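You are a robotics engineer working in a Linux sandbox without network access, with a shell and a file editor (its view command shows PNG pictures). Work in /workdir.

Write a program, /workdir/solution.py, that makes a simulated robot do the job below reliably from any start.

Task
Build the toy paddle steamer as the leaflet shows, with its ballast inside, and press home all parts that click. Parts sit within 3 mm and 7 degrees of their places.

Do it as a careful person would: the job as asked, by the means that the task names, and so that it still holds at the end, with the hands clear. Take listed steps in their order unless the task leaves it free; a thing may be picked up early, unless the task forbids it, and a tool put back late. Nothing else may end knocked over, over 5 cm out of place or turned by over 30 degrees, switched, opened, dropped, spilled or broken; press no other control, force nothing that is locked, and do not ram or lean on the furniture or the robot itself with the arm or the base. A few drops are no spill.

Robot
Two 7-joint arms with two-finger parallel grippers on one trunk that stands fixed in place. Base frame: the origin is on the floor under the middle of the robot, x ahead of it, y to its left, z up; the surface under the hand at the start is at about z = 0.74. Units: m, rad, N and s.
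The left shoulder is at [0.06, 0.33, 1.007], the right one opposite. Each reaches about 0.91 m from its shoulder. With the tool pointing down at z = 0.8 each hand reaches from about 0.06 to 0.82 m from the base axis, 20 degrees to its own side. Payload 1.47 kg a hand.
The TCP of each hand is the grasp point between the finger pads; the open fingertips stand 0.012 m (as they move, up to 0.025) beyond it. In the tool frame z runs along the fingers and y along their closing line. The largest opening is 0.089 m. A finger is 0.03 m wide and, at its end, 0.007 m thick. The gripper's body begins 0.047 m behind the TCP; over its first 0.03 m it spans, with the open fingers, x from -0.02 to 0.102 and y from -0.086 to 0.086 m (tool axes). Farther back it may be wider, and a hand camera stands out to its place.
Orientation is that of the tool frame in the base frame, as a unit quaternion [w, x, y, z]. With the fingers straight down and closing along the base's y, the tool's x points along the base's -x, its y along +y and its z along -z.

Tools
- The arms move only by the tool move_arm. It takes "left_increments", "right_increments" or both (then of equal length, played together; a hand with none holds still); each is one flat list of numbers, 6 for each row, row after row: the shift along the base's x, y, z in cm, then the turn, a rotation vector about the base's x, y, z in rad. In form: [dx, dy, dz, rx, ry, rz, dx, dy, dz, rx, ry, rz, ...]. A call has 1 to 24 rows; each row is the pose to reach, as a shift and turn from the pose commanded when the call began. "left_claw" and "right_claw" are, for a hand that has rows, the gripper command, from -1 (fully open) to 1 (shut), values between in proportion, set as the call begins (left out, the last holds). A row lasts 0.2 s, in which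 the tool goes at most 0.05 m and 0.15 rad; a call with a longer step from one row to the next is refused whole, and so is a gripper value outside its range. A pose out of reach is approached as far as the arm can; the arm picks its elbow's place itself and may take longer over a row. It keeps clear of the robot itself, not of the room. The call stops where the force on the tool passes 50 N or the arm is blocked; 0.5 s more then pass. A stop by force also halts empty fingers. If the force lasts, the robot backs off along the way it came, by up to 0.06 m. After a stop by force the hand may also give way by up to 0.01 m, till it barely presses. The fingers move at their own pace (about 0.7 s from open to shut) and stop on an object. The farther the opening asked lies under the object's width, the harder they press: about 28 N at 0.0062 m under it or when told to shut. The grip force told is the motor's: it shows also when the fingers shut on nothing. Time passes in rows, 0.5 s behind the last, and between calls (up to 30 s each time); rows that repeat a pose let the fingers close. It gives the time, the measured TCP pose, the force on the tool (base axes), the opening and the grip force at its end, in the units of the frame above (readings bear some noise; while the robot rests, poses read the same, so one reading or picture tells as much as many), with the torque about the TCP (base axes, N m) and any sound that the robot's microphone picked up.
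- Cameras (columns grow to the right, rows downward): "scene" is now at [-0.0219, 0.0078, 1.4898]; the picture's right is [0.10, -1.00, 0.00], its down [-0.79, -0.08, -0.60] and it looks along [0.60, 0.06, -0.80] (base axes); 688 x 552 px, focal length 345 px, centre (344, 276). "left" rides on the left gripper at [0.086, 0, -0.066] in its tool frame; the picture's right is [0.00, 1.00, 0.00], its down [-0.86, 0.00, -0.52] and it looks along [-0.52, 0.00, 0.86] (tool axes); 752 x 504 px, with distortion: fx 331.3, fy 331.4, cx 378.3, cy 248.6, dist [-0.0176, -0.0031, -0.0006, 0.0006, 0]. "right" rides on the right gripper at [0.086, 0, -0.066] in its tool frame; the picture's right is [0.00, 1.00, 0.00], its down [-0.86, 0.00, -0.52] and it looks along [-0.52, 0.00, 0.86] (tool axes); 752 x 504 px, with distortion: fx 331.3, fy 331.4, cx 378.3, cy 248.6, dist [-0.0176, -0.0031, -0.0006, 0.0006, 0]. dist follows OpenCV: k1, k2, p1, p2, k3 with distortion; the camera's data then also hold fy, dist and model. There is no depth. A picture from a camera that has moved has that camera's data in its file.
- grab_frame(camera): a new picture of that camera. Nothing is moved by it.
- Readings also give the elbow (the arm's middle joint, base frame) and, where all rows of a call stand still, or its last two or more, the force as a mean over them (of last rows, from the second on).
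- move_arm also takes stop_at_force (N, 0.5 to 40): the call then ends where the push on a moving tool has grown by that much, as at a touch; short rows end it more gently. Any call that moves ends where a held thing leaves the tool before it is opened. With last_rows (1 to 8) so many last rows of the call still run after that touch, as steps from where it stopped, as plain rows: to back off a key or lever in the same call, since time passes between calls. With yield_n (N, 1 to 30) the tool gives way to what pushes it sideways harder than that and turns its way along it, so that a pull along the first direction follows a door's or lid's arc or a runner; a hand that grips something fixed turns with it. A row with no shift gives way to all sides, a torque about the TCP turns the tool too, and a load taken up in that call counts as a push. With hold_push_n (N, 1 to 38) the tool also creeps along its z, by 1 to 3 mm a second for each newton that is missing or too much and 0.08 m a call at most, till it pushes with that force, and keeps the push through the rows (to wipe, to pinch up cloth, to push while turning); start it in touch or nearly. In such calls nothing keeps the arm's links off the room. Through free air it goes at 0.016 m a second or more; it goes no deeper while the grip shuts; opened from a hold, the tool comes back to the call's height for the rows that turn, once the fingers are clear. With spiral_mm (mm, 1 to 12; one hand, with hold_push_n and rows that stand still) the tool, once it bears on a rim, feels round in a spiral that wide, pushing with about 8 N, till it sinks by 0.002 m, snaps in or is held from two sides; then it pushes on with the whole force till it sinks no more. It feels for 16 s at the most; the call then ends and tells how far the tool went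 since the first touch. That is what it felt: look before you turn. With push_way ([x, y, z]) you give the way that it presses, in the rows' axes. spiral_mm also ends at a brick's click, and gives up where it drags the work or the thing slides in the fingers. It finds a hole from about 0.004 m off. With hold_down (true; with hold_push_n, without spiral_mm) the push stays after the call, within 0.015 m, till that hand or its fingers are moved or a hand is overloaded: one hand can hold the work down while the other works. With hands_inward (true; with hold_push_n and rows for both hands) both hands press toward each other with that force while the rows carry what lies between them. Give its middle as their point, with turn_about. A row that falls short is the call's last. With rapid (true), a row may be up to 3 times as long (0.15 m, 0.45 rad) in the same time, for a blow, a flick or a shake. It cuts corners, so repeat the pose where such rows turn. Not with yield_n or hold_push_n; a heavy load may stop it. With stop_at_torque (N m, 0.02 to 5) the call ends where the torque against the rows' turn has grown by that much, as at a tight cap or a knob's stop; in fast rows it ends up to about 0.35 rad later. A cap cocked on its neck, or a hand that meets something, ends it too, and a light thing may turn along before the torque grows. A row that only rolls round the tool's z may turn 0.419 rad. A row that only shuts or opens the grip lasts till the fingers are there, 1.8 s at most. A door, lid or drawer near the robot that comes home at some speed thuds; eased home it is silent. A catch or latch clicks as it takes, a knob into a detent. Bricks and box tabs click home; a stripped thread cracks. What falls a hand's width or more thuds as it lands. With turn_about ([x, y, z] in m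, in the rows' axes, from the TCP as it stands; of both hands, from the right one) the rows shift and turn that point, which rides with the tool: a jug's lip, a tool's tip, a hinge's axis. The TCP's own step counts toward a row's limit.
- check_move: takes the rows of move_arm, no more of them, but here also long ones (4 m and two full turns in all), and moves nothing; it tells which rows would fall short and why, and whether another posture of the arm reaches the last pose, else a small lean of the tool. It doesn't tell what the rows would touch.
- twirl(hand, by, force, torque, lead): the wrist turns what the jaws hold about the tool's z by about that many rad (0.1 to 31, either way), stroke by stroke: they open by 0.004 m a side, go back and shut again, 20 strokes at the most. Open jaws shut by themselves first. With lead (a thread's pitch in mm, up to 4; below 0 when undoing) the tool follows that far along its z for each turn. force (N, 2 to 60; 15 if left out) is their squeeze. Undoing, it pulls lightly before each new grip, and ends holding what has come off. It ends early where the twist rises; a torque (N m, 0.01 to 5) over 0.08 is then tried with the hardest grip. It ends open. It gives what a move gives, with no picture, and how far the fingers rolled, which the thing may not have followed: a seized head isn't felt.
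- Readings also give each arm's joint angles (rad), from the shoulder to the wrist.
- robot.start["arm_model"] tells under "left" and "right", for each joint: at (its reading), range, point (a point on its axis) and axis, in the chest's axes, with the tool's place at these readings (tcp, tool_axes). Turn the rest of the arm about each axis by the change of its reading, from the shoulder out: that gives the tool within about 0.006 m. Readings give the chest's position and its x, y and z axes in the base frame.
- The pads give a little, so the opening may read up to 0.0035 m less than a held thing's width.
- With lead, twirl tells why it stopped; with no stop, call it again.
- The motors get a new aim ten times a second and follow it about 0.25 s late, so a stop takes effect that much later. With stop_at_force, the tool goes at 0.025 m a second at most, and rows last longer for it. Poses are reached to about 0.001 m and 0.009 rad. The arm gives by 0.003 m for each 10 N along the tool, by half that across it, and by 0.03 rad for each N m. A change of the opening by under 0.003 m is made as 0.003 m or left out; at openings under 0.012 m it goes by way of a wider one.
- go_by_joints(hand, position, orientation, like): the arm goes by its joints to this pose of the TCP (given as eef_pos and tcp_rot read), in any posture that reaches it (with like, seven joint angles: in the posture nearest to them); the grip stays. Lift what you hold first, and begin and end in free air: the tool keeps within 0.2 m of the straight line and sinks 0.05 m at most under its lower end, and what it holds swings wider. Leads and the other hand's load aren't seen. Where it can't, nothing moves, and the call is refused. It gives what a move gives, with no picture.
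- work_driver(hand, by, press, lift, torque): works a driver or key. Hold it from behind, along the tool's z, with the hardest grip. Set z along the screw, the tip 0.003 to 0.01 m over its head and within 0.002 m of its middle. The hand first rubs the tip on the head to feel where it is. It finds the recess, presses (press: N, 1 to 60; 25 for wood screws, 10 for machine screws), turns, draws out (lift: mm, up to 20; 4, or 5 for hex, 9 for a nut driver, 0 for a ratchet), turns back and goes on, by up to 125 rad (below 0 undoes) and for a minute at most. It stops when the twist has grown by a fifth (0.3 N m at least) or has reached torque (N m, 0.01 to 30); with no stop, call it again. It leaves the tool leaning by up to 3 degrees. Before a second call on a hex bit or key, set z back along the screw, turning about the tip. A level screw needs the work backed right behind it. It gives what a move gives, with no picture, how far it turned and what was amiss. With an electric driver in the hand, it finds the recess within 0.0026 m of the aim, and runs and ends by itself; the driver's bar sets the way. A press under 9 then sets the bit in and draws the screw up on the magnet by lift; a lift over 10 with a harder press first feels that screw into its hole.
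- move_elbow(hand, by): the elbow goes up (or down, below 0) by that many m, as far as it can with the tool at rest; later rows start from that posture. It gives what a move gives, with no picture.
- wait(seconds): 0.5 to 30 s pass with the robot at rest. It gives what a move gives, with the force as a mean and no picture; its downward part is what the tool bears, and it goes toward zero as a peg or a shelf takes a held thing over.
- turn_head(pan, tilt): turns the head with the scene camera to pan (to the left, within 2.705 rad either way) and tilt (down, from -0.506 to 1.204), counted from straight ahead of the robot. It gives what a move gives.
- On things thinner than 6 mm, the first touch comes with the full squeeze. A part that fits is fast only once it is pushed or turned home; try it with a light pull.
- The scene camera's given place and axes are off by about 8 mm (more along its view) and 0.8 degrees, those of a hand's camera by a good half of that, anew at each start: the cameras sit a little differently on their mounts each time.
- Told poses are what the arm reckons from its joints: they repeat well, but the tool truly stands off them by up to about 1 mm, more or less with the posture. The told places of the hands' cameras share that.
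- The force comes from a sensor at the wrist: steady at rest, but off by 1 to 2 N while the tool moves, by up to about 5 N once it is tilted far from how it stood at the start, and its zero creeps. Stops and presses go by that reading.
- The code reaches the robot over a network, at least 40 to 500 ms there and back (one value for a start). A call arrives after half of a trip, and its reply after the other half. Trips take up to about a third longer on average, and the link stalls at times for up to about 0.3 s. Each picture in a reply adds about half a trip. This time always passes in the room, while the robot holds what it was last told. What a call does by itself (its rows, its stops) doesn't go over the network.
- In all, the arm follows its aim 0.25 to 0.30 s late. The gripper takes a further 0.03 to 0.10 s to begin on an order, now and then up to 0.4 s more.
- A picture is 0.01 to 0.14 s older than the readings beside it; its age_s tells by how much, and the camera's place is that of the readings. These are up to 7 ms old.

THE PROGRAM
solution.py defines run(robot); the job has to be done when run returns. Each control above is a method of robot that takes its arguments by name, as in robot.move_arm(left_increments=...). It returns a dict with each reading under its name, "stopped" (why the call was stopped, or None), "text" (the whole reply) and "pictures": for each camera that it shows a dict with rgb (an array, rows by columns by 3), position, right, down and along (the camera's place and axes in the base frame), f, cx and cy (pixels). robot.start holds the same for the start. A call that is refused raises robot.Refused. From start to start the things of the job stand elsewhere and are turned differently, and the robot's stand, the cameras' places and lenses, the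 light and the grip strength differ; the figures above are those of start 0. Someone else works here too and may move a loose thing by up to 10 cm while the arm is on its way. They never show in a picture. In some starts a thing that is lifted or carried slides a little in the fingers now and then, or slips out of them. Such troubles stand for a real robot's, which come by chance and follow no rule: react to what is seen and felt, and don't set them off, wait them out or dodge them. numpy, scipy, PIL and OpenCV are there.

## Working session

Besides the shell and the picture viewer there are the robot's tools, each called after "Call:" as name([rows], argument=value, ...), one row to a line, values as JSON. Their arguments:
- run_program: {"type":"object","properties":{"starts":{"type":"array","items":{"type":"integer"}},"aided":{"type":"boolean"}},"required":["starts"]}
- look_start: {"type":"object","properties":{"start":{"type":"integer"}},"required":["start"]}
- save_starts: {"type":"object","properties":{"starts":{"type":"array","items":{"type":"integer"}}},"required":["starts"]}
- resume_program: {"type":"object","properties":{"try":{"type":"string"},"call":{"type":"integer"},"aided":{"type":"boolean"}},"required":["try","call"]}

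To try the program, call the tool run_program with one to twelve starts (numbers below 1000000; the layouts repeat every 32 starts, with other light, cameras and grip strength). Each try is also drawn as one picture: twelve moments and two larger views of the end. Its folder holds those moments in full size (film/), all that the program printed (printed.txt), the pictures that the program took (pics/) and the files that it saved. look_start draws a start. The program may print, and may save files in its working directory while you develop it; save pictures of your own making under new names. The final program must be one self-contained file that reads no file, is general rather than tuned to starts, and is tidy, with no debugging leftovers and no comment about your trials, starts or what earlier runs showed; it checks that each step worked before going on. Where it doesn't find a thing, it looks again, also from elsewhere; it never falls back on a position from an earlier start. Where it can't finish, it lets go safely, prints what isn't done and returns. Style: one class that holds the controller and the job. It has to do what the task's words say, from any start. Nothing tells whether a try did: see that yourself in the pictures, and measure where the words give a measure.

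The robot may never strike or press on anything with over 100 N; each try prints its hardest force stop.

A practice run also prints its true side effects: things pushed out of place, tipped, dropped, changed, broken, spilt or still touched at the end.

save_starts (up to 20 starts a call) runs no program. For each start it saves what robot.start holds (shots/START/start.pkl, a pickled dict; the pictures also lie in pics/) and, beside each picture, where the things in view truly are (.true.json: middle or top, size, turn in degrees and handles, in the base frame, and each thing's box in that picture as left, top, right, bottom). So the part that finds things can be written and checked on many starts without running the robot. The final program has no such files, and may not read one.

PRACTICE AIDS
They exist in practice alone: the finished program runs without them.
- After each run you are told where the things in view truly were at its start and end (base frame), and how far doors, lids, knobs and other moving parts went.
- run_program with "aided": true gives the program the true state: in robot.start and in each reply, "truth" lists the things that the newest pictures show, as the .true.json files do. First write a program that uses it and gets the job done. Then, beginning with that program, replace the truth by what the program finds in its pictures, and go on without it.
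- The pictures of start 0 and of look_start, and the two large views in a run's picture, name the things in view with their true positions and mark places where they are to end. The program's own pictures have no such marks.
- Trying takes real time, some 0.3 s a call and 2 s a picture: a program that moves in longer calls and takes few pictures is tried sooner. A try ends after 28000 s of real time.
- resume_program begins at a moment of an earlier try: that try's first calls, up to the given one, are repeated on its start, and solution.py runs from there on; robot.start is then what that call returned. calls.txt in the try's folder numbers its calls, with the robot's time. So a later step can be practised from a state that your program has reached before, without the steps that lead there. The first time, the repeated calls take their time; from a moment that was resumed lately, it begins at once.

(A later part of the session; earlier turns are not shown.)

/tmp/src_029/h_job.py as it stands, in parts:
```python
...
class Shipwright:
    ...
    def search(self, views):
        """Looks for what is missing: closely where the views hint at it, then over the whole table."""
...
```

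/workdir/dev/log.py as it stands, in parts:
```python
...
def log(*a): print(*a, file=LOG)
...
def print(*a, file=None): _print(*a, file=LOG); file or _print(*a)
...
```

```bash
cd /workdir && cat dev/log.py && cat dev/drop.py && cat dev/an.py && ls runs | tail -30
```

```text
# ---- development harness
import pickle, time, traceback
np.set_printoptions(suppress=True, linewidth=220, precision=1)
LOG = open("log.txt", "w", buffering=1); T0 = time.time()
def log(*a): print(*a, file=LOG)
_print = print
def print(*a, file=None): _print(*a, file=LOG); file or _print(*a)
DEG = np.array([1, 1, 1, 57.3, 57.3, 57.3])
def draw(v, things, f=2):
    im = cv2.resize(np.clip(v.image, 0, 255).astype(np.uint8)[:, :, ::-1], None, fx=f, fy=f, interpolation=cv2.INTER_CUBIC)
    for t in things:
        if len(t.shape.core) == 0: continue
        X, _, _ = visible_edges(Record(**{**vars(v), "screens": [s for s in v.screens if s is not t]}), t, things)
        for u in (project(v, X) + .5) * f - .5 if len(X) else []:
            cv2.circle(im, (int(u[0] * 16), int(u[1] * 16)), 12, (255, 0, 0) if t.kind in ("cabin", "deck", "mast", "ballast", "wheel", "lamp") else (255, 255, 255), -1, cv2.LINE_AA, 4)
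    return im[::-1, ::-1]
PENDING = []
def flush(S, tag):
    for v in PENDING:
        things = S.things(v.held) + v.screens[1:]
        name = f"v{v.call:04d}_{tag.replace(' ', '_')}"
        cv2.imwrite(name + ".jpg", draw(v, things), [cv2.IMWRITE_JPEG_QUALITY, 85])
        pic = dict(v.picture); pic["rgb"] = cv2.imencode(".png", pic["rgb"])[1]
        pickle.dump(dict(picture=pic, errors=S.errors[v.hand], tool=v.tool, opening=v.opening, hand=v.hand, things=[(t.kind, t.pose) for t in things], boat=list(S.boat), held=v.in_tool), open(name + ".pkl", "wb"))
    PENDING.clear()
def save_state(S):
    pickle.dump({k: v for k, v in vars(S).items() if k not in ("robot", "reply")}, open(f"state{S.robot.n:04d}.pkl", "wb"))
class Spy:
    def __init__(s, robot): s.r, s.n, s.start, s.Refused, s.S = robot, 0, robot.start, robot.Refused, None
    def __getattr__(s, name):
        def call(**a):
            s.n += 1
            try: r = getattr(s.r, name)(**a)
            except Exception as e: log(f"      [{s.n}] {name} REFUSED {str(e)[:300]}"); raise
            if name == "grab_frame": s.picture = r["pictures"][a["camera"]]; s.truth = r.get("truth")
            why = r.get("stopped") or ("now the measured" in r["text"] and r["text"].strip().split("\n")[-1])
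            if "as much as was asked" in str(why): why = None
            if why or r.get("heard"): log(f"      [{s.n}] {'spiral' if 'spiral_mm' in a else name}", str(why or "").replace("; the commanded pose is now the measured one", "")[:230], r.get("heard") or "")
            return r
        return call
def wrap_method(name, before=None, after=None, tag=None):
    f = getattr(Shipwright, name)
    def g(S, *a, **k):
        m = before(S, *a, **k) if before else None
        try: r = f(S, *a, **k)
        except Exception:
            if tag: flush(S, "ERR_" + name)
            raise
        if after: after(S, m, r, *a, **k)
        if tag: flush(S, tag(S, *a, **k))
        return r
    setattr(Shipwright, name, g)
def seen(S, m, v, hand):
    v.picture, v.opening, v.call, v.held, v.in_tool = S.robot.picture, S.opening[hand], S.robot.n, S.held and S.held.part, S.held and (S.held.part.kind, S.held.in_tool, S.held.grip.width); PENDING.append(v)
wrap_method("look", after=seen)
def stock(S, *a):
    log("  things", " ".join(f"{t.kind}:{getattr(t, 'score', 0):.2f}" for t in S.loose), "missing", S.missing(), "hull", S.boat["hull"].pose[:2, 3], round(np.degrees(heading(S.boat["hull"].pose[:3, 0]))), "reach", remoteness(S.boat["hull"].pose))
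wrap_method("take_stock", after=lambda S, *a: (log("errors", *[e * (1, 1, 1, 1e3, 1e3, 1e3, 1e3, 1, 1, 1e3) for e in S.errors.values()]), stock(S)), tag=lambda S: "survey")
wrap_method("recover", after=stock, tag=lambda S: "recover")
wrap_method("advance", before=lambda S, c: save_state(S))
def tilt(P): return round(float(np.degrees(np.arccos(np.clip(-P[2, 2], -1, 1)))))
def joints(S, h): return np.array(S.reply[h + "_joint angles"])[2:]
def pre_pick(S, w):
    log(f"== [{S.robot.n}] {w.part.kind} -> {w.step.name if w.rest == SEATED else w.rest} {w.hand} cost {w.cost:.1f} w{w.grip.width} tilt {tilt(w.part.pose @ w.likeness @ w.grip.tool)}/{tilt(w.goal @ w.grip.tool)} at {middle_of(w.part)[:2].round()} clock {S.reply['clock']} real {time.time() - T0:.0f}")
    return w.part.pose
wrap_method("pick", pre_pick, lambda S, P, r, w: log("  picked" if r else "  TURNED", offset(w.part.pose, P)[[0, 1, 5]] * (1, 1, 57), f"score {getattr(w.part, 'score', 0):.2f} open {S.opening[w.hand] - w.grip.width:.1f}", joints(S, w.hand)), lambda S, w: "pick_" + w.part.kind)
_best_fit = best_fit
def best_fit(kind, pose, views, others, guesses):
    F = [(_best_fit(kind, pose, views, others, [g]), g[3]) for g in guesses]
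    best_fit.last = (pose, F)
    return max(F, key=lambda e: e[0].score - e[1])[0]
def fits_text():
    P, F = best_fit.last
    a = max((e for e in F if e[1] == 0), key=lambda e: e[0].score)[0]; b = max((e for e in F if e[1] > 0), key=lambda e: e[0].score - e[1])[0]
    return offset(a.pose, P) * DEG, f"{a.score:.2f} other {b.score:.2f}", offset(b.pose, P) * DEG
def held_log(S, P, r, views):
    o = offset(S.held.in_tool, P) * DEG
    log("  held" if norm(o[:3]) < 2 and norm(o[3:]) < 3 else "  HELD", *fits_text())
wrap_method("fit_held", lambda S, v: S.held.in_tool, held_log)
wrap_method("fit_boat", lambda S, v, c: S.boat["hull"].pose, lambda S, P, r, v, c: log("  boat", offset(S.boat["hull"].pose, P) * DEG, r and round(r, 2)))
def sighted(S, m, r, step, b): S.target = r
wrap_method("sight", after=sighted, tag=lambda S, step, b: "sight_" + step.name)
wrap_method("set_down", after=lambda S, *a: setattr(S, "target", None), before=lambda S, *a: setattr(S, "target", None), tag=lambda S, *a: "down")
def slid(S, m, r, hand, target, *a, **k):
    if "stop_at_force" in k and S.held and (k["stop_at_force"] != 6 or not r):
        ref = S.target if getattr(S, "target", None) is not None else target
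        log(f"  [{S.robot.n}] F{k['stop_at_force']} {'free' if r else 'stop'}", offset(S.tool[hand], ref) * DEG, "f", np.array(S.reply[hand + "_force"]), f"open {S.opening[hand] - S.held.grip.width:.1f}", joints(S, hand) if k["stop_at_force"] < 5 else "")
wrap_method("slide", after=slid)
wrap_method("sits", after=lambda S, m, r, step, v: log("  sits" if r else "  NOT SITTING", step.name, len(v), *fits_text()), tag=lambda S, step, v: "sits_" + step.name)
def examined(S, n, r, kind, point, least):
    t = S.loose[-1] if len(S.loose) > n else None
    log(f"  examine {kind} at", point.round(), t and f"found {t.score:.2f} at {middle_of(t).round()} rest {rest_of(t)} perched {t.perched}")
wrap_method("examine", lambda S, *a: len(S.loose), examined, tag=lambda S, kind, p, least: "examine_" + kind)
wrap_method("recognise", after=lambda S, *a: log("  recognised; adrift", S.adrift, "missing", S.missing()), tag=lambda S, v: "recognise")
def pushed(S, m, r, hand, target, *a, **k):
    if not r and not S.touched: log(f"      [{S.robot.n}] astray {hand}", offset(S.tool[hand], target[-1]) * DEG, S.joints[hand])
    if getattr(S, "pushing", None) is not None: S.pushing.append((S.force[hand].round(0), round(float(S.tool[hand][2, 3] - S.low), 1)))
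wrap_method("follow", after=pushed)
def pre_push(S, hand, force, lowest): S.pushing, S.low = [], lowest + (2 if S.held else 4)
def post_push(S, m, r, hand, force, lowest):
    P, S.pushing = S.pushing, None
    log(f"  push {'grip' if S.held else 'TIPS'}", "CLICK" if S.clicked else "none", " ".join(f"{f[2]:.0f}/{norm(f[:2]):.0f}@{z}" for f, z in P))
wrap_method("push", pre_push, post_push)
wrap_method("refit", lambda S, p, v: p.pose, lambda S, P, r, p, v: (setattr(p, "score", r or 0), norm((p.pose - P)[:3, 3]) > 5 and log("  refit moved", p.kind, offset(p.pose, P) * DEG, round(r, 2))))
wrap_method("unwind", before=lambda S, hand: log(f"      [{S.robot.n}] UNWIND {hand}", S.joints[hand]))
wrap_method("draw_out", after=lambda S, m, r, h, u: log(f"      [{S.robot.n}] draw_out free={r} unloaded {u:.1f} now", S.force[S.held.hand]))
wrap_method("press", before=lambda S, step: log(f"== [{S.robot.n}] press {step.name}"), tag=lambda S, step: "press_" + step.name)
def run(robot):
    S = Shipwright(Spy(robot))
    try: S.build()
    except Exception: log(traceback.format_exc())
    flush(S, "last"); log("end", S.robot.n, S.reply["clock"], round(time.time() - T0), "done", len(S.boat), "fast", len(S.fast))

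# ---- practice: odd rests (starts 64-79, 128-143) and drops (96-111, 160-175)
import os, re
START = int((re.findall(r"start(\d+)", os.getcwd()) or [0])[-1]); RNG = np.random.default_rng(START)
log("cwd", os.getcwd(), START)
ODD = [{"ballast": [ON_SIDE], "cabin": [LYING, ON_SIDE], "band": [LYING], "roof": [(110, 0)], "mast": [LYING]},
       {"sun deck": [(110, 0)], "funnel": [OVERTURNED], "wheelhouse": [LYING, OVERTURNED], "ring": [(110, 0)], "lamp": [LYING]},
       {"cabin": [LYING, OVERTURNED], "wheelhouse": [ON_SIDE], "roof": [(110, 0)], "barrel": [OVERTURNED], "ring": [(110, 0)], "mast": [LYING]}][START % 3]
if START // 32 in (2, 4):
    _advance = Shipwright.advance
    def advance(S, choices):
        kind = choices[0].kind
        parts = [p for p in S.loose if p.kind == kind]
        if kind in ODD and parts:
            S.fetch_boat()
            part, done = parts[0], False
            for rest in ODD.pop(kind):
                others = S.things(part); ground, room = terrain(others, S.table), room_left(S.table, others)
                old = LEANS.get(kind, []); LEANS[kind] = old + [rest] * (rest == (110, 0))
                spots, cost = free_places(kind, rest, room)
                way = easiest_carry(part, [station(rest, turned_at(spots, kind, rest), cost + RNG.uniform(0, 2, len(cost)))], ground)
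                LEANS[kind] = old
                log("#### harness", kind, rest, bool(way))
                if way:
                    way.step = choices[0]
                    if S.pick(way): S.set_down(way.goal, way.rest); done = True
            if done: S.venture = None; S.give_up_on(part, "HARNESS odd " + kind)
        return _advance(S, choices)
    Shipwright.advance = advance
if START // 32 in (3, 5):
    _pass_over, DROPPED = Shipwright.pass_over, Counter()
    def pass_over(S, hand, target):
        held = S.held
        if held and held.part.kind != "hull" and DROPPED[held.part.kind] < 2 and RNG.random() < (0.06 if hasattr(held, "moved") else 0.3):
            DROPPED[held.part.kind] += 1
            path = route(hand, S.aim[hand], target); k = int(len(path) * RNG.uniform(0.1, 1))
            points = placed(path[k], S.bulk(hand))
            _pass_over(S, hand, shift(z=max(0, 16 - headroom(np.maximum(S.ground().coarse, TABLE + 16), points)[0])) @ path[k])
            log("#### harness drops", held.part.kind, apply(S.tool[hand] @ held.in_tool, held.part.shape.middle))
            S.grip(hand, held.grip.width + 6); S.grip(hand, 0); S.grip(hand, 0)
        if held: held.moved = True
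        return _pass_over(S, hand, target)
    Shipwright.pass_over = pass_over
import sys,re,glob
for d in sorted(sum((glob.glob(f'/workdir/runs/{a}*') for a in sys.argv[1:]),[]),key=lambda d:(d[:17],int(d.split('start')[1]))):
    L=open(d+'/log.txt').read().split('\n'); head=''; shown=None
    print('#####',d.split('/')[-1],L[-2][:60])
    for i,l in enumerate(L):
        if l.startswith('=='): head=re.sub(r' clock.*','',l); continue
        bad=any(k in l for k in('####','Setback','NOT SITTING','examine','Traceback','Error','REFUSED','While letting','Not done','TURNED','TIPS none','thud','fall short','blocked'))
        if 'stopped' in l and 'spiral' not in l and 'held thing' not in l: bad=True
        m=re.search(r'F2 (stop|free) \[\s*(\S+)\s+(\S+)\s+(\S+)',l)
        if m and float(m[4])>3: bad=True; l=l[:70]
        if l.startswith('  things') and 'missing {}' not in l: bad=True; l=l[l.index('missing'):]
        m=re.search(r'sits (.*?) \d \[.*?\] (\S+) other (\S+)',l)
        if m and max(float(m[2]),float(m[3]))<0.55: bad=True
        m=re.match(r'  boat .* (\S+)$',l)
        if m and (m[1]=='None' or float(m[1])<0.58): bad=True
        if bad:
            if shown!=head: print(head[:75]); shown=head
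            print('   ',re.sub(r' +',' ',l)[:170])
014_start98
015_start66
016_start76
017_start66
018_start66
019_start76
020_start76
021_start76
022_start76
023_start76
024_start66
025_start66
026_start10
026_start12
026_start2
026_start35
026_start36
026_start66
026_start74
026_start9
027_start9
028_start9
029_start108
029_start38
029_start39
029_start40
029_start41
029_start43
029_start46
029_start98
```

```bash
cd /workdir && cat src/b_parts.py && cat src/c_hand.py
```

```text
# ---------------------------------------------------------------- the kit
# Each part's frame has its origin under its middle, z up and x toward the bow, as it sits in the boat.

def boat_outline():
    port = [(-106, 40), (29, 40), (64, 33), (90, 19), (105.8, 3)]
    return np.array([(x, -y) for x, y in port] + port[::-1])


def hull_pieces():
    arm = np.array([(-153.8, 16.5), (-106, 16.5), (-106, 34), (-124, 40), (-133.3, 40), (-136.3, 36.2),
                    (-136.3, 26.7), (-143.7, 26.7), (-143.7, 36.2), (-146.7, 40), (-153.8, 40)])
    bearer = rim(arm, 3, 1) + rim(arm, -3, -1) + solid(np.r_[arm[:2], [(-106, 26.7), (-153.8, 26.7)]], -3, 3)
    bearer += solid(np.r_[[(-106, 26.7)], arm[2:7]], -3, 3) + solid(np.r_[arm[7:], [(-153.8, 26.7)]], -3, 3)
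    bearer += edge((-153.8, 40, -3), (-153.8, 40, 3), -EX, EY) + edge((-153.8, 16.5, -3), (-153.8, 16.5, 3), -EX, -EY)
    return (walls(boat_outline(), 3.1, 0, 35, ends=(1,)) + rim(boat_outline(), 0, -1) + solid(boat_outline(), 0, 3)
            + walls(rectangle(57.1, 27.1, -16), 3, 3, 10, ends=(1,))
            + moved(shift(y=34) @ spin(EX, PI / 2), bearer) + moved(shift(y=-34) @ spin(EX, PI / 2), bearer))


def deck_pieces():
    peg = rod(3.9, 10, 19.2, top=0.9)
    return (block(boat_outline(), 7, 10, 0.5) + solid(inset(boat_outline(), 3.6), 0, 7)
            + block(rectangle(89, 40, -46.2), 10, 22, 0.9, ends=(1,))
            + moved(shift(36, 18), peg) + moved(shift(36, -18), peg)
            + moved(shift(75.8), rod(8.5, 10, 26, top=0.6) + bore(3.5, 26, 1)))


def sun_deck_pieces():
    peg = rod(4.8, 12, 24.2, top=0.9)
    return (block(rectangle(104, 54), 8, 12, 1.2) + block(rectangle(89, 40), 0, 8, 0.9, ends=(-1,))
            + block(rectangle(23, 29, 31), 12, 20, 1.2, ends=(1,)) + moved(shift(-37), peg) + moved(shift(-8), peg))


def wheel_pieces():
    paddle = block(rectangle(19, 3, 15.5), -27, 27, 0.5)
    return moved(spin(EX, PI / 2), sum((moved(spin(EZ, k * PI / 3), paddle) for k in range(6)), [])
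                 + rod(3, -41, 41, 0.6, 0.6) + rod(7.4, -29.2, 29.2, 0.6, 0.6))


def house_pieces(length, width, height, wall, portholes):
    pane = line_round(4.6, width / 2 + 0.3, 0, 1)
    panes = sum((moved(shift(x, 0, 0.6 * height) @ spin(EX, side * PI / 2), pane) for x in portholes for side in (1, -1)), [])
    return walls(rectangle(length, width), wall, 0, height, 0.4) + panes


def barrel_pieces():
    hoops = sum((line_round(9.2, z, 1, 0) for z in (3.8, 6, 16, 18.2)), [])
    return rod(9, 0, 22, 1.8, 1.8) + bore(4, 0, -1) + hoops + line_round(7.9, 0, 0, -1) + line_round(7.9, 22, 0, 1)


def ring_pieces():
    section = [(10.3, 0), (15.3, 0), (16.35, 1.2), (16.55, 4.9), (13.6, 8), (11.3, 8), (9, 5.1), (9.1, 1.2)]
    creases = line_round(16.55, 4.9, 1, 0) + line_round(9, 5.1, -1, 0)
    return lathe([(*corner, 0) for corner in section], hollow=True) + creases


def leaflet_pieces():
    """The leaning sheet, as steps that enclose it with some room at the sides."""
    return sum((solid(rectangle(10, 450, x + 5), 0, 1.6 * (x + 10)) for x in range(0, 160, 10)), [])


SHAPES = {name: shape(pieces) for name, pieces in {
    "hull": hull_pieces(),
    "wheel": wheel_pieces(),
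    "ballast": block(rectangle(50, 20), 0, 16, 1.3) + rim(rectangle(49.8, 19.8), 15.5, 1),
    "deck": deck_pieces(),
    "cabin": house_pieces(96.1, 47.1, 30, 3.1, (-33, -11, 11, 33)),
    "sun deck": sun_deck_pieces(),
    "funnel": rod(10.55, 0, 26.1, 0.8, 0.8) + rod(8.1, 26.1, 46, top=1.9) + bore(4.8, 0, -1) + bore(5.3, 46, 1),
    "band": lathe([(8.5, 0, 0.7), (11.8, 0, 1), (11.8, 14, 1), (8.5, 14, 0.7)], hollow=True),
    "wheelhouse": house_pieces(30, 36, 26, 3, (0,)),
    "roof": block(rectangle(36, 42), 6, 15, 3.2) + block(rectangle(23, 29), 0, 6, 0.9, ends=(-1,)),
    "ring": ring_pieces(),
    "barrel": barrel_pieces(),
    "mast": rod(3.2, 0, 15.5, foot=0.8) + rod(6.2, 15.5, 63.5, 0.6, 0.6) + rod(3.1, 63.5, 74, top=0.8),
    "lamp": rod(8, 0, 18, 1.5, 7.3),
    "holder": rod(22, 0, 17.5, 0.6, 0.6),
    "leaflet": leaflet_pieces(),
}.items()}


def portholes(places, width, height):
    return [(shift(x, side * width / 2, 0.6 * height + 1.8) @ spin(EX, -side * PI / 2), 9 * np.array([EX, -EX]))
            for x in places for side in (1, -1)]


# Dark marks that tell which end of a part is its foot: a pose that faces outward, and plain points beside it.
MARKS = {"barrel": [(spin(EX, PI), 6 * circle(12))], "wheelhouse": portholes([0], 36, 26),
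         "cabin": portholes([-33, -11, 11, 33], 47.1, 30)}

TABLE = 740.0
ROUND = 24
# Ways to rest: pitch and roll in degrees.
UPRIGHT, LYING, ON_SIDE, OVERTURNED, SEATED = (0, 0), (90, 0), (0, 90), (180, 0), None
# The slants from which a part falls upright when it is let go.
LEANS = {"barrel": [(20, 0)], "band": [(20, 0)], "lamp": [(20, 0)], "ring": [(70, 0)], "roof": [(70, 0)],
         "sun deck": [(70, 0), (-70, 0)]}
# How far over the table the small flat parts must be let go at that slant, for the fingers to clear it.
FALLS = {"ring": 22, "roof": 21}


def faces(axis, width, across, heights, floor=-5.0, sunk=0.0, origin=np.eye(4), penalty=0.0):
    """Two opposite faces to grip: the closing axis, their distance and their extent, all from origin.
    The fingers must stay over floor, and sunk higher yet in the part's seat."""
    points = [a * abs(np.cross(axis, EZ)) + z * EZ
              for a in np.arange(across[0], across[1] + 0.1, 4) for z in np.arange(heights[0], heights[1] + 0.1)]
    square = frame(rotation=origin[:3, :3] @ np.c_[np.cross(EZ, axis), axis, -EZ])
    return Record(axis=square[:3, 1], square=square, width=width, points=apply(origin, points), floor=floor, sunk=sunk,
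                  penalty=penalty)


def end_faces(length):
    """The ends of a round part that lies: gripped in the middle, or off it where something is close beside."""
    return [faces(EY, length, (-4, 4), (-4, 4), origin=shift(0, aside, length / 2) @ spin(EX, PI / 2), penalty=penalty)
            for aside, penalty in ((0, 1), (9, 2.5), (-9, 2.5))]


def kind_of_part(count, tint, folds, rests, *pairs):
    """How many there are, their colour, their symmetry about z, their ways to rest and their faces to grip."""
    return Record(count=count, tint=tint, folds=folds, rests=rests, pairs=pairs)


# In the order of the search: where two kinds share a colour, the larger comes first.
KINDS = {
    "hull": kind_of_part(1, "red", 1, [UPRIGHT], faces(EY, 80, (-20, 12), (14, 34))),
    "deck": kind_of_part(1, "cream", 1, [UPRIGHT], faces(EY, 40, (-34, -2), (11, 21), 10),
                         faces(EX, 17, (0, 0), (12, 25), 10, 99, shift(75.8), 3)),
    "sun deck": kind_of_part(1, "blue", 1, [UPRIGHT, OVERTURNED], faces(EY, 54, (-16, 16), (9, 11), 0),
                             faces(EX, 23, (-12, 12), (13, 19), 12, 99, shift(31), 2)),
    "wheel": kind_of_part(1, "yellow", 2, [UPRIGHT], faces(EY, 54, (-12, 12), (14, 21), 12.3),
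                          faces(EX, 27.6, (-16, 16), (20, 21), 4)),
    "cabin": kind_of_part(1, "pale", 2, [UPRIGHT, OVERTURNED, ON_SIDE, LYING], faces(EY, 47.2, (-16, 16), (12, 29), 0),
                          faces(EY, 30, (-12, 12), (21, 23), origin=shift(z=15) @ spin(EX, -PI / 2), penalty=1)),
    "wheelhouse": kind_of_part(1, "green", 2, [UPRIGHT, OVERTURNED, ON_SIDE, LYING],
                               faces(EY, 36, (-14, 14), (10, 25), 0), faces(EX, 30, (-16, 16), (10, 25), 0)),
    "roof": kind_of_part(1, "red", 2, [UPRIGHT, OVERTURNED], faces(EY, 42, (-16, 16), (9, 12), 0),
                         faces(EX, 36, (-16, 16), (9, 12), 0), faces(EY, 42, (0, 0), (9, 12), 0, penalty=2)),
    "ring": kind_of_part(1, "teal", ROUND, [UPRIGHT, OVERTURNED], faces(EY, 33, (0, 0), (3, 5), 0)),
    "lamp": kind_of_part(1, "yellow", ROUND, [UPRIGHT, LYING], faces(EY, 16, (0, 0), (2, 11)), *end_faces(18)),
    "funnel": kind_of_part(2, "orange", ROUND, [LYING, UPRIGHT, OVERTURNED], faces(EY, 21.1, (0, 0), (2, 25), 0),
                           *end_faces(46)),
    "mast": kind_of_part(1, "pale", ROUND, [UPRIGHT, LYING], faces(EY, 12.4, (0, 0), (40, 63), 16),
                         faces(EY, 12.4, (0, 0), (52, 56), 16, penalty=2), *end_faces(74)),
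    "ballast": kind_of_part(1, "pale", 2, [UPRIGHT, ON_SIDE], faces(EY, 20, (-16, 16), (8, 15), 0, 7),
                            faces(EX, 50, (-8, 8), (8, 15), 0, 7)),
    "band": kind_of_part(2, "black", ROUND, [UPRIGHT, LYING], faces(EY, 23.6, (0, 0), (2, 13)), *end_faces(14)),
    "barrel": kind_of_part(2, "brown", ROUND, [LYING, UPRIGHT, OVERTURNED], faces(EY, 18, (0, 0), (2, 20), 0),
                           *end_faces(22)),
}
HOLDER_FLOOR = 4.0


def new_thing(kind, pose, body=None, perched=False):
    """A thing in the room. One that is perched leans or lies on another, not flat on the table."""
    return Record(kind=kind, shape=body or SHAPES[kind], pose=pose, perched=perched, doubtful=False)


def middle_of(thing):
    return apply(thing.pose, thing.shape.middle)


def surface(solids, spacing):
    """Points all over the solids' faces."""
    points = []
    for corners in solids:
        for a, b, c in corners[ConvexHull(corners).simplices]:
            count = int(max(norm(b - a), norm(c - a), norm(c - b)) / spacing) + 1
            u, v = np.array(np.triu_indices(count + 1))[..., None] / count
            points.append(a + u * (b - a) + (1 - v) * (c - a))
    points = np.vstack(points)
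    return points[np.unique((1.5 * points / spacing).round(), axis=0, return_index=True)[1]]


@cache
def part_points(kind):
    return surface(SHAPES[kind].solids, 8)


def folds(kind, pose):
    """In how many turns about the vertical the part looks the same."""
    return KINDS[kind].folds if abs(pose[2, 2]) > 0.97 else 1


def likenesses(kind, pose):
    count = folds(kind, pose)
    return np.array([pose @ spin(EZ, 2 * PI * k / count) for k in range(count)])


def in_holder(kind, pose):
    return kind == "mast" and pose[2, 2] > 0.9


def settled(kind, pose):
    """The pose at the height where the part rests."""
    level = TABLE + HOLDER_FLOOR * in_holder(kind, pose)
    return shift(z=level - apply(pose, SHAPES[kind].corners)[:, 2].min()) @ pose


def tipped(rest):
    return spin(EY, rad(rest[0])) @ spin(EX, rad(rest[1]))


def fall(kind, rest):
    return FALLS.get(kind, 0) if rest in LEANS.get(kind, []) else 0


def resting(kind, rest):
    """The pose of a part that rests or is let go this way, with its middle over the origin."""
    return shift(z=fall(kind, rest)) @ settled(kind, tipped(rest) @ shift(*-SHAPES[kind].middle))


def released(kind, pose, rest):
    """Where a part comes to rest that is let go in this pose. One that leans falls upright about its lowest corner."""
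    corner = SHAPES[kind].corners[apply(pose, SHAPES[kind].corners)[:, 2].argmin()]
    return settled(kind, pose if rest in KINDS[kind].rests else pose @ shift(*corner) @ inv(tipped(rest)) @ shift(*-corner))


def rest_of(part):
    """The way that the part rests: one of the usual ones, or else its own pitch and roll."""
    up = part.pose[2, :3]
    usual = max(KINDS[part.kind].rests, key=lambda rest: tipped(rest)[2, :3] @ up)
    if tipped(usual)[2, :3] @ up > 0.995:
        return usual
    if abs(up[1]) < 0.02:
        return round(np.degrees(np.arctan2(-up[0], up[2]))), 0
    return round(np.degrees(np.arcsin(-up[0]))), round(np.degrees(np.arctan2(up[1], up[2])))


def plainest(kind, pose):
    """Of the poses in which the part looks the same, the one that is nearest to a usual way to rest."""
    if KINDS[kind].folds == ROUND:
        pose = pose @ spin(EZ, heading(-pose[2]))
    middle = shift(*SHAPES[kind].middle)
    turns = [spin(EZ, PI * k) for k in range(2 if KINDS[kind].folds == 2 else 1)]
    if kind == "wheel":
        turns = [spin(EY, PI * k / 3) for k in range(6)]
    if kind in ("ballast", "band"):
        turns += [turn @ spin(EY, PI) for turn in turns]
    ups = np.array([tipped(rest)[2, :3] for rest in KINDS[kind].rests])
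    return max((pose @ middle @ turn @ inv(middle) for turn in turns), key=lambda pose: (ups @ pose[2, :3]).max())


# ---------------------------------------------------------------- the gripper, in its tool frame

FULL_OPENING = 89.0
CAMERA_PLACE, CAMERA_WAY = np.array([86.0, 0, -66]), np.array([-0.5175, 0, 0.8556])


def tip_depth(opening):
    """How far the fingertips stand beyond the TCP; the fingers swing on links."""
    return np.sqrt(55 ** 2 - (opening / 2 - 9) ** 2) - 29.9


def box(x, y, z):
    return [np.array([(a, b, c) for a in x for b in y for c in z], float)]


def finger_pieces(opening):
    y, z = opening / 2, tip_depth(opening)
    knuckle = [(y + 2, z - 40), (y + 16, z - 40), (y + 33, z - 59), (y + 2, z - 75)]
    link = [(y + 25, z - 58), (y + 51 - 0.22 * y, z - 60 - 0.3 * y), (y + 51 - 0.22 * y, z - 85), (y + 2, z - 85)]
    finger = box((-15.5, 15.5), (y, y + 7), (z - 41, z)) + box((-9, 9), (y + 7, y + 13), (z - 41, z - 10))
    finger += [np.array([(x, *point) for x in (-half, half) for point in section])
               for half, section in ((15, knuckle), (7, link))]
    return finger + moved(spin(EZ, PI), finger)


def body_pieces():
    palm = np.r_[box((-27, 27), (-52, 52), (-47,))[0], box((-39, 39), (-52, 52), (-160,))[0]]
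    stalk = np.r_[box((30,), (-6, 6), (-130, -114))[0], box((82,), (-6, 6), (-98, -84))[0]]
    camera = np.array([(x, y, z) for y in (-16, 16) for x, z in ((70, -74), (95, -59), (110, -85), (88, -102))])
    return [palm, stalk, camera] + box((-59, -30), (-19, 19), (-122, -80)) + box((-42, 42), (-58, 58), (-300, -160))
```

```bash
cd /workdir && grep -n "astray" runs/02[69]*/log.txt | cut -c1-200 | head -50; echo; grep -n -B12 -A22 "astray" runs/029_start108/log.txt | cut -c1-200 | head -90
```

```text
runs/026_start10/log.txt:57:      [215] astray left [-15.5  45.1  17.2  -2.1  19.8   1.1] [ 0.7  0.9 -0.1  1.3 -0.8  0.6  1.4]
runs/026_start10/log.txt:58:      [218] astray left [-1.1 -0.8 -1.6 -0.  -0.  -0.3] [ 0.9  1.1 -0.4  1.1 -1.2  0.5  2. ]
runs/026_start10/log.txt:82:      [296] astray right [ 0.6 -0.2  2.3 -0.   0.2 -0.1] [ 0.7  1.   0.4  1.  -1.1  1.1 -1.5]
runs/026_start10/log.txt:83:      [297] astray right [ 0.3 -0.2  2.3  0.1 -0.2 -0.1] [ 0.7  1.   0.4  1.1 -1.1  1.1 -1.5]
runs/026_start10/log.txt:84:      [298] astray right [ 0.3 -0.1  2.3  0.2 -0.2 -0.1] [ 0.7  1.   0.4  1.1 -1.1  1.1 -1.5]
runs/026_start10/log.txt:87:      [304] astray right [-1.4  0.  -7.3 -0.1  0.4 -0. ] [ 0.7  0.9  0.4  1.  -1.1  1.1 -1.6]
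runs/026_start10/log.txt:96:      [327] astray left [ 0.8 -1.3 -2.  -0.  -0.9 -0.6] [-0.   0.3  0.3  2.1 -0.2  0.6  0.2]
runs/026_start10/log.txt:105:      [354] astray left [ -0.6  -0.2 -20.9  -0.1   0.1  -0. ] [-0.   0.4  0.4  1.8 -0.2  0.9 -0.3]
runs/026_start12/log.txt:103:      [375] astray right [-0.8  0.8  1.1  0.3 -0.3 -0.5] [ 0.6  0.8  0.1  1.2 -0.1  1.1  0.4]
runs/026_start12/log.txt:117:      [423] astray right [ 0.3 -0.1  2.7  0.3 -0.  -0.1] [ 0.4  1.1  0.5  1.  -0.5  0.8  0.1]
runs/026_start12/log.txt:131:      [467] astray right [ 1.2 -0.6  2.2 -0.3 -0.1 -0.1] [ 0.1  1.2  0.2  0.8 -0.4  1.3 -1. ]
runs/026_start12/log.txt:132:      [468] astray right [-1.   0.3 -2.4  0.2  0.   0.5] [ 0.1  1.1  0.2  0.8 -0.4  1.3 -1. ]
runs/026_start12/log.txt:156:      [553] astray right [ 0.4  0.7  3.4 -0.1 -0.  -0.2] [ 0.7  0.9  0.1  1.  -0.1  0.8  0.2]
runs/026_start12/log.txt:157:      [554] astray right [ 0.2  0.3  3.3  0.2 -0.5  0.3] [ 0.7  0.9  0.1  1.  -0.1  0.8  0.2]
runs/026_start12/log.txt:158:      [555] astray right [ 0.5  0.8  3.2  0.   0.  -0.2] [ 0.7  0.9  0.1  1.  -0.1  0.8  0.2]
runs/026_start12/log.txt:162:      [561] astray right [-0.8 -1.8 -9.7 -0.5  0.6 -0. ] [ 0.7  0.9  0.1  1.  -0.1  0.9  0.2]
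runs/026_start2/log.txt:59:      [224] astray left [ 5.6 -0.  14.  -0.1 -1.2  0. ] [-0.2  1.2  0.7  1.3  1.1  0.2 -2.1]
runs/026_start2/log.txt:86:      [305] astray left [ 0.5  0.7  2.5 -0.  -0.4  0.1] [-0.1  0.4  0.4  1.9 -0.2  0.9 -0.8]
runs/026_start2/log.txt:102:      [352] astray left [ 0.1  1.   1.   0.4 -0.3 -0.1] [ 0.1  0.5  0.4  1.7 -0.2  0.9 -0.2]
runs/026_start2/log.txt:147:      [504] astray right [-1.4  4.2 -2.7  0.2 -0.6 -0.7] [ 0.5  0.7  0.   1.5 -0.   0.8 -0. ]
runs/026_start35/log.txt:2:      [1] astray right [  -1.2   94.6  -15.3    0.     0.3 -111.2] [ 2.3 -1.9 -0.5  1.9 -1.5  2.6 -3.1]
runs/026_start35/log.txt:3:      [2] astray right [  -2.4   92.4  -14.4    0.2    0.1 -111.5] [ 2.3 -1.9 -0.5  1.9 -1.5  2.6 -3.1]
runs/026_start35/log.txt:41:      [158] astray left [0.7 0.2 0.8 0.  0.3 0.1] [ 0.2  0.6  0.4  1.7 -0.3  0.9 -0.6]
runs/026_start35/log.txt:102:      [353] astray right [ 0.6 -0.6  0.9 -0.2  0.1 -0. ] [ 0.1  0.8  0.8  1.3 -0.6  1.2 -0.5]
runs/026_start35/log.txt:150:      [507] astray left [-1.7 38.6 25.9 -0.1 -0.1  3.8] [ 0.5  0.7  0.4  1.4 -0.3  1.1  0.2]
runs/026_start35/log.txt:151:      [508] astray left [-1.   0.7 -2.3  0.2 -0.1  0.2] [ 0.6  0.9  0.4  1.2 -0.3  1.1  0.2]
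runs/026_start36/log.txt:70:      [264] astray left [ 0.5 -0.7  2.2 -0.2  0.1  0. ] [ 0.1  0.5  0.6  1.7 -0.3  1.  -0.6]
runs/026_start36/log.txt:71:      [265] astray left [ 0.3 -0.9  2.2  0.1 -0.   0. ] [ 0.1  0.5  0.6  1.7 -0.3  1.  -0.6]
runs/026_start36/log.txt:72:      [266] astray left [ 0.4 -0.8  2.2  0.1 -0.   0. ] [ 0.1  0.5  0.6  1.7 -0.3  1.  -0.6]
runs/026_start36/log.txt:75:      [271] astray left [-1.4  2.7 -7.1 -0.  -0.1 -0. ] [ 0.   0.5  0.6  1.7 -0.3  1.1 -0.6]
runs/026_start36/log.txt:98:      [340] astray right [ 0.1 -0.6  0.8  0.2 -0.3  0. ] [ 0.2  0.6  0.4  1.6 -0.3  1.  -0.3]
runs/026_start66/log.txt:106:      [391] astray left [ 0.8  0.3  2.1 -0.   0.2  0. ] [-0.1  0.4  0.4  1.9 -0.2  0.9 -0.8]
runs/026_start66/log.txt:122:      [438] astray left [-0.1  0.2  1.   0.  -0.5  0.1] [ 0.1  0.5  0.4  1.7 -0.2  0.9 -0.2]
runs/026_start66/log.txt:191:      [680] astray left [-1.5 -0.2 -1.3 -0.2  0.3  0.1] [ 1.   1.  -0.2  1.3 -1.2  1.5  2.3]
runs/026_start74/log.txt:31:      [128] astray left [ 0.5 -0.1  2.   0.1 -0.2  0. ] [-0.   0.5  0.3  1.9 -0.2  0.8  0.2]
runs/026_start74/log.txt:60:      [231] astray right [-2.1 -1.9 -0.   0.1 -0.1 -1.1] [ 0.8  1.   0.1  1.1 -1.2  0.9  1.9]
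runs/026_start74/log.txt:74:      [280] astray left [ 0.5  0.1  2.9  0.3 -0.  -0.1] [-0.1  0.6  0.4  1.7 -0.3  0.9  0.2]
runs/026_start74/log.txt:77:      [289] astray left [ 0.5 -0.2  1.2  0.   0.2  0.1] [-0.1  0.6  0.4  1.7 -0.2  0.9  0.2]
runs/026_start74/log.txt:87:      [320] astray left [-0.3 -1.2  1.8  0.1 -0.  -0.1] [ 0.9  1.1 -0.4  1.1 -1.2  0.5  1.9]
runs/026_start74/log.txt:88:      [321] astray left [-0.2  0.9 -1.9  0.1  0.1 -0.1] [ 0.9  1.1 -0.4  1.1 -1.2  0.5  1.9]
runs/026_start74/log.txt:103:      [370] astray left [ 0.5  0.2  2.4 -0.1  0.   0. ] [ 0.1  0.6  0.2  1.5 -0.1  1.1  0.1]
runs/026_start74/log.txt:104:      [371] astray left [ 0.5  0.1  2.4 -0.1 -0.1  0. ] [ 0.1  0.6  0.2  1.5 -0.1  1.1  0.1]
runs/026_start74/log.txt:105:      [372] astray left [ 0.5 -0.2  2.3  0.2 -0.5  0. ] [ 0.1  0.6  0.2  1.5 -0.2  1.   0.1]
runs/026_start74/log.txt:108:      [378] astray left [-2.   0.3 -8.  -0.2  0.6 -0.1] [ 0.1  0.6  0.2  1.4 -0.1  1.1  0.1]
runs/026_start74/log.txt:145:      [504] astray left [ 0.3  0.6  0.7 -0.   0.3  0.4] [ 0.   0.4  0.3  1.8 -0.1  0.9 -0.3]
runs/026_start74/log.txt:167:      [580] astray left [-2.5 -2.1  0.4 -0.2 -0.5 -0.8] [ 0.1  0.8  0.2  1.2 -0.1  1.6  0.1]
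runs/026_start74/log.txt:175:      [597] astray left [-3.3 -1.5  0.  -0.1 -0.8 -0.9] [ 0.1  0.8  0.2  1.2 -0.1  1.6  0.1]
runs/026_start9/log.txt:88:      [371] astray right [ 0.9 -0.6  1.8 -0.  -0.2  0.1] [-0.1  1.2 -0.1  0.7  0.1  0.9  1.3]
runs/029_start108/log.txt:36:      [147] astray left [ 0.3 -0.7  4.9  0.3 -0.4 -0. ] [0.2 0.7 0.2 1.4 0.2 1.1 1.1]
runs/029_start108/log.txt:37:      [148] astray left [ 0.8 -1.2  4.5  0.3 -0.   0. ] [0.2 0.7 0.2 1.4 0.2 1.2 1.1]

24-  [107] F4 free [ 0.4  0.2  0.4 -0.1  0.3 -0.1] f [ 0.5 -0.6 -0.1] open -0.3 [ 0.3  1.4 -0.2  1.4 -0. ]
25-  boat [-0.3 -0.  -0.1  0.  -0.   0. ] 0.76
26-  sits paddle wheel 1 [ 0.4  0.2 -0.2 -0.1  0.3 -0.1] 0.90 other 0.89 [ 0.7 -0.   0.2 -0.1  0.2 -0.2]
27-== [110] deck -> main deck left cost 4.0 w40 tilt 10/10 at [803. 329.] clock 276.9 real 403
28-  picked [-0.2 -0.3 -0.1] score 0.80 open -0.1 [ 0.1  1.   0.1  1.  -0.8]
29-  held [ 0.6 -0.1  0.5  0.  -0.  -0.1] 0.59 other 0.62 [ 0.5 -0.2  1.1  0.1 -0.3 -0.1]
30-  boat [ 0.5  0.2 -0.3 -0.   0.1  0.1] 0.79
31-  [126] F4 stop [ 0.6 -0.5  2.1  0.2  0.   0.1] f [ 0.2 -0.1  0.4] open -0.1 [-0.4  1.8  0.   0.7  1.3]
32-      [130] move_arm  snap
33-  push grip CLICK 4/1@1.8 11/2@1.6 15/4@1.5 18/4@0.4 1/2@0.4
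34-== [138] cabin -> long cabin left cost 2.1 w47.2 tilt 20/20 at [606. 388.] clock 330.6 real 452
35-  picked [ 0.1  0.2 -0.1] score 0.98 open -0.4 [0.  1.8 0.4 0.9 1. ]
36:      [147] astray left [ 0.3 -0.7  4.9  0.3 -0.4 -0. ] [0.2 0.7 0.2 1.4 0.2 1.1 1.1]
37:      [148] astray left [ 0.8 -1.2  4.5  0.3 -0.   0. ] [0.2 0.7 0.2 1.4 0.2 1.2 1.1]
38:      [149] astray left [-1.3  2.3 -9.2 -0.4  0.6 -0. ] [-0.3 -0.1 -0.   2.   0.   1.3 -0. ]
39-      [150] move_arm stopped in row 7 (left hand): the held thing left the tool 
40-Setback: the cabin has slipped out of the fingers.
41-      [151] move_arm  thud, thud
42-  boat [0. 0. 0. 0. 0. 0.] 0.01
43-  recognised; adrift True missing {'sun deck': 1, 'cabin': 1}
44-  boat [0. 0. 0. 0. 0. 0.] 0.0
45-  boat [-0.1  0.1  0.6  0.  -0.   0. ] 0.87
46-  recognised; adrift False missing {'sun deck': 1, 'cabin': 1}
47-  examine sun deck at [496. 495. 752.] found 0.73 at [497. 495. 752.] rest (0, 0) perched False
48-  examine cabin at [482. 438. 784.] None
49-  examine cabin at [532. 439. 772.] None
50-  examine cabin at [ 972. -278.  832.] None
51-  boat [-0.1  0.2 -0.5 -0.  -0.1  0. ] 0.83
52-  recognised; adrift False missing {'cabin': 1}
53-  examine cabin at [544. 430. 772.] None
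54-  examine cabin at [ 603. -676.  760.] None
55-  examine cabin at [494. 429. 784.] None
56-  things wheelhouse:0.85 roof:0.93 ring:0.84 lamp:0.86 funnel:0.85 funnel:0.86 mast:0.93 band:0.82 band:0.81 barrel:0.75 barrel:0.70 sun deck:0.79 missing {'cabin': 1} hull [503.  427.6] -1 reach [
57-Setback: the long cabin is not to be seen.
58-  boat [-0.  -0.1  0.6 -0.   0.  -0. ] 0.83
59-  recognised; adrift False missing {'cabin': 1}
60-  examine cabin at [476. 445. 796.] None
```

```bash
cd /workdir && sed -n 76,90p runs/026_start10/log.txt | cut -c1-190; echo; sed -n 150,165p runs/026_start12/log.txt | cut -c1-190; echo; sed -n 64,78p runs/026_start36/log.txt | cut -c1-190; echo; grep -c astray runs/029*/log.txt; sed -n 140,152p runs/029_start108/calls.txt | cut -c1-330
```

```text
  boat [0.2 0.3 0.2 0.  0.  0. ] 0.77
  sits aft band 1 [ 0.2  0.3 -0.2 -0.  -0.1  0. ] 0.64 other 0.68 [ 1.4  0.   2.  -0.7  1.  -0.1]
== [279] band -> fore band right cost 2.9 w23.6 tilt 40/40 at [ 520. -347.] clock 626.6 real 987
  picked [-0.3 -0.8  0. ] score 0.76 open 0.2 [ 0.1  1.4 -0.1  1.6  0. ]
  held [-0.1  0.5 -0.2  0.   0.3  0. ] 0.58 other 0.69 [-0.   0.7 -0.  -0.   0.3  0.1]
  boat [-0.2  0.6 -0.1  0.1 -0.  -0.1] 0.81
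      [296] astray right [ 0.6 -0.2  2.3 -0.   0.2 -0.1] [ 0.7  1.   0.4  1.  -1.1  1.1 -1.5]
      [297] astray right [ 0.3 -0.2  2.3  0.1 -0.2 -0.1] [ 0.7  1.   0.4  1.1 -1.1  1.1 -1.5]
      [298] astray right [ 0.3 -0.1  2.3  0.2 -0.2 -0.1] [ 0.7  1.   0.4  1.1 -1.1  1.1 -1.5]
  [298] F4 stop [ 0.3 -0.1 -0.2  0.2 -0.2 -0.1] f [ 0.8 -1.   9.6] open 0.2 [ 0.4  1.1 -1.1  1.1 -1.5]
  push grip none 13/2@-0.3 15/2@-0.4 16/2@-0.2 10/2@-0.2
      [304] astray right [-1.4  0.  -7.3 -0.1  0.4 -0. ] [ 0.7  0.9  0.4  1.  -1.1  1.1 -1.6]
  boat [-0.   0.4 -0.3  0.   0.   0.2] 0.8
  sits fore band 1 [ 0.   0.2 -0.3 -0.   0.   0. ] 0.63 other 0.65 [-1.2  0.3  0.4 -0.2  1.8 -0.1]
== [306] wheelhouse -> wheelhouse left cost 1.6 w36 tilt 10/10 at [ 498. -188.] clock 675.4 real 1049

  boat [-0.2  0.5 -0.4  0.   0.1 -0.4] 0.81
  sits mast 1 [ 0.1 -0.3 -0.  -0.4  0.   0. ] 0.86 other 0.87 [ 0.6  0.2  2.9 -0.6  0.4 -0.1]
== [536] lamp -> mast lamp right cost 2.7 w16 tilt 20/20 at [ 633. -468.] clock 1014.4 real 1428
  picked [-0.7  0.2 -0. ] score 0.95 open 0.1 [ 0.3  1.9  0.3  0.6 -1.4]
  held [ 0.1 -0.2  0.1 -0.   0.   0. ] 0.84 other 0.74 [-0.4 -0.3  0.7 -0.  -0.   0. ]
  boat [ 0.5 -0.6  0.4 -0.1  0.   0.3] 0.81
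      [553] astray right [ 0.4  0.7  3.4 -0.1 -0.  -0.2] [ 0.7  0.9  0.1  1.  -0.1  0.8  0.2]
      [554] astray right [ 0.2  0.3  3.3  0.2 -0.5  0.3] [ 0.7  0.9  0.1  1.  -0.1  0.8  0.2]
      [555] astray right [ 0.5  0.8  3.2  0.   0.  -0.2] [ 0.7  0.9  0.1  1.  -0.1  0.8  0.2]
  [555] F4 stop [ 0.5  0.8  0.7  0.   0.  -0.2] f [-1.3 -0.5  9.2] open 0.1 [ 0.1  1.  -0.1  0.8  0.2]
      [558] move_arm  snap
  push grip CLICK 12/2@0.5 14/1@0.3 17/2@-0.7 9/2@-0.6
      [561] astray right [-0.8 -1.8 -9.7 -0.5  0.6 -0. ] [ 0.7  0.9  0.1  1.  -0.1  0.9  0.2]
  boat [ 0.   0.7 -0.1  0.1 -0.2 -0.1] 0.77
  sits paddle wheel 3 [-0.5  0.3 -0.3 -8.5  7.7  0.5] 0.67 other 0.48 [-0.5  0.1 -0.5 -0.7  0.7  0.2]
  boat [-0. -0.  0. -0.  0.  0.] 0.77

      [242] move_arm  snap
  push grip CLICK 5/1@1.3 12/4@0.1 0/1@0.2
== [245] band -> fore band left cost 1.1 w23.6 tilt 0/0 at [ 369. -194.] clock 631.3 real 919
  picked [ 0.2 -0.2  0. ] score 0.79 open -0.4 [ 0.5  1.6 -0.4  0.9  0.2]
  held [-0.1 -0.2 -0.4  0.   0.2  0. ] 0.68 other 0.74 [ 0.2 -0.3 -0.7  0.   0.3 -0. ]
  boat [ 0.5  0.1  0.8 -0.   0.1  0.2] 0.81
      [264] astray left [ 0.5 -0.7  2.2 -0.2  0.1  0. ] [ 0.1  0.5  0.6  1.7 -0.3  1.  -0.6]
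      [265] astray left [ 0.3 -0.9  2.2  0.1 -0.   0. ] [ 0.1  0.5  0.6  1.7 -0.3  1.  -0.6]
      [266] astray left [ 0.4 -0.8  2.2  0.1 -0.   0. ] [ 0.1  0.5  0.6  1.7 -0.3  1.  -0.6]
  [266] F4 stop [ 0.4 -0.8 -0.3  0.1 -0.   0. ] f [-0.8  0.2  9.8] open -0.4 [ 0.6  1.7 -0.3  1.  -0.6]
  push grip none 14/3@-0.3 17/2@-0.4 10/1@-0.3
      [271] astray left [-1.4  2.7 -7.1 -0.  -0.1 -0. ] [ 0.   0.5  0.6  1.7 -0.3  1.1 -0.6]
  boat [ 0.5 -0.3 -0.1  0.  -0.  -0.2] 0.78
  sits fore band 1 [ 0.1 -0.2 -0.3  0.3 -0.2  0. ] 0.76 other 0.79 [ 0.8 -1.3  2.5  2.8  0.4 -0. ]
== [273] band -> aft band right cost 1.6 w23.6 tilt 10/10 at [696. -44.] clock 688.8 real 982

runs/029_start108/log.txt:3
runs/029_start38/log.txt:7
runs/029_start39/log.txt:18
runs/029_start40/log.txt:6
runs/029_start41/log.txt:13
runs/029_start43/log.txt:2
runs/029_start46/log.txt:10
runs/029_start98/log.txt:0
140 335.5 s move_arm
141 338.9 s move_arm
142 339.1 s grab_frame
143 340.2 s move_arm
144 343.4 s move_arm
145 345.2 s move_arm
146 346.9 s move_arm
147 350.7 s move_arm
148 352.1 s move_arm
149 357.1 s move_arm
150 359.2 s move_arm
151 360.6 s move_arm
152 362.7 s move_arm
```

```bash
cd /workdir && python - <<'E'
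import glob,re
import numpy as np
for f in sorted(glob.glob('runs/02[6-9]*/log.txt')):
    L=open(f).read().split('\n')
    for i,l in enumerate(L):
        m=re.search(r'\[(\d+)\] astray (\w+) \[(.*?)\]',l)
        if m:
            v=np.array(m[3].split(),float)
            prev=L[i-1] if f'[{m[1]}]' in L[i-1] else ''
            if np.linalg.norm(v[:3])>3.6 or np.linalg.norm(v[3:])>1.8:
                print(f[5:18],m[1],v,'|',re.sub(r' +',' ',prev)[:150])
E
```

```text
026_start10/l 215 [-15.5  45.1  17.2  -2.1  19.8   1.1] | 
026_start10/l 304 [-1.4  0.  -7.3 -0.1  0.4 -0. ] | 
026_start10/l 354 [ -0.6  -0.2 -20.9  -0.1   0.1  -0. ] |  [354] move_arm stopped in row 3 (left hand): the held thing left the tool 
026_start12/l 561 [-0.8 -1.8 -9.7 -0.5  0.6 -0. ] | 
026_start2/lo 224 [ 5.6 -0.  14.  -0.1 -1.2  0. ] | 
026_start2/lo 504 [-1.4  4.2 -2.7  0.2 -0.6 -0.7] | 
026_start35/l 1 [  -1.2   94.6  -15.3    0.     0.3 -111.2] | 
026_start35/l 2 [-2.400e+00  9.240e+01 -1.440e+01  2.000e-01  1.000e-01 -1.115e+02] | 
026_start35/l 507 [-1.7 38.6 25.9 -0.1 -0.1  3.8] | 
026_start36/l 271 [-1.4  2.7 -7.1 -0.  -0.1 -0. ] | 
026_start74/l 378 [-2.   0.3 -8.  -0.2  0.6 -0.1] | 
026_start74/l 597 [-3.3 -1.5  0.  -0.1 -0.8 -0.9] | 
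029_start108/ 147 [ 0.3 -0.7  4.9  0.3 -0.4 -0. ] | 
029_start108/ 148 [ 0.8 -1.2  4.5  0.3 -0.   0. ] | 
029_start108/ 149 [-1.3  2.3 -9.2 -0.4  0.6 -0. ] | 
029_start38/l 332 [-1.   3.7 -5.5  0.1 -0.1 -1.2] | 
029_start38/l 524 [ -1.4  -1.8 -10.1  -0.6   0.3   0.2] | 
029_start39/l 351 [-0.8 -0.2 -5.2 -0.1 -0.5 -0.6] | 
029_start39/l 434 [-1.8 -0.9 -7.2 -0.1  0.1  0. ] | 
029_start39/l 577 [-1.3 -0.5 -6.1 -0.1  0.4 -0.1] | 
029_start40/l 113 [-1.1  0.4 -3.5  0.2  0.1 -0.1] | 
029_start40/l 177 [-0.6  0.7 -4.5  0.2 -0.2  0. ] | 
029_start41/l 324 [-1.6  0.9 -6.7  0.6  0.3 -0.1] | 
029_start41/l 756 [-1.6 -2.2 -4.8 -0.1 -0.6 -0.5] | 
029_start41/l 783 [-1.9 -0.8 -6.6 -0.   0.5  0.1] | 
029_start46/l 362 [-0.5 -1.  -7.9 -0.2  0.4  0. ] | 
029_start46/l 564 [-0.8 -1.1 -6.2 -0.1  0.1 -0. ] | 
```

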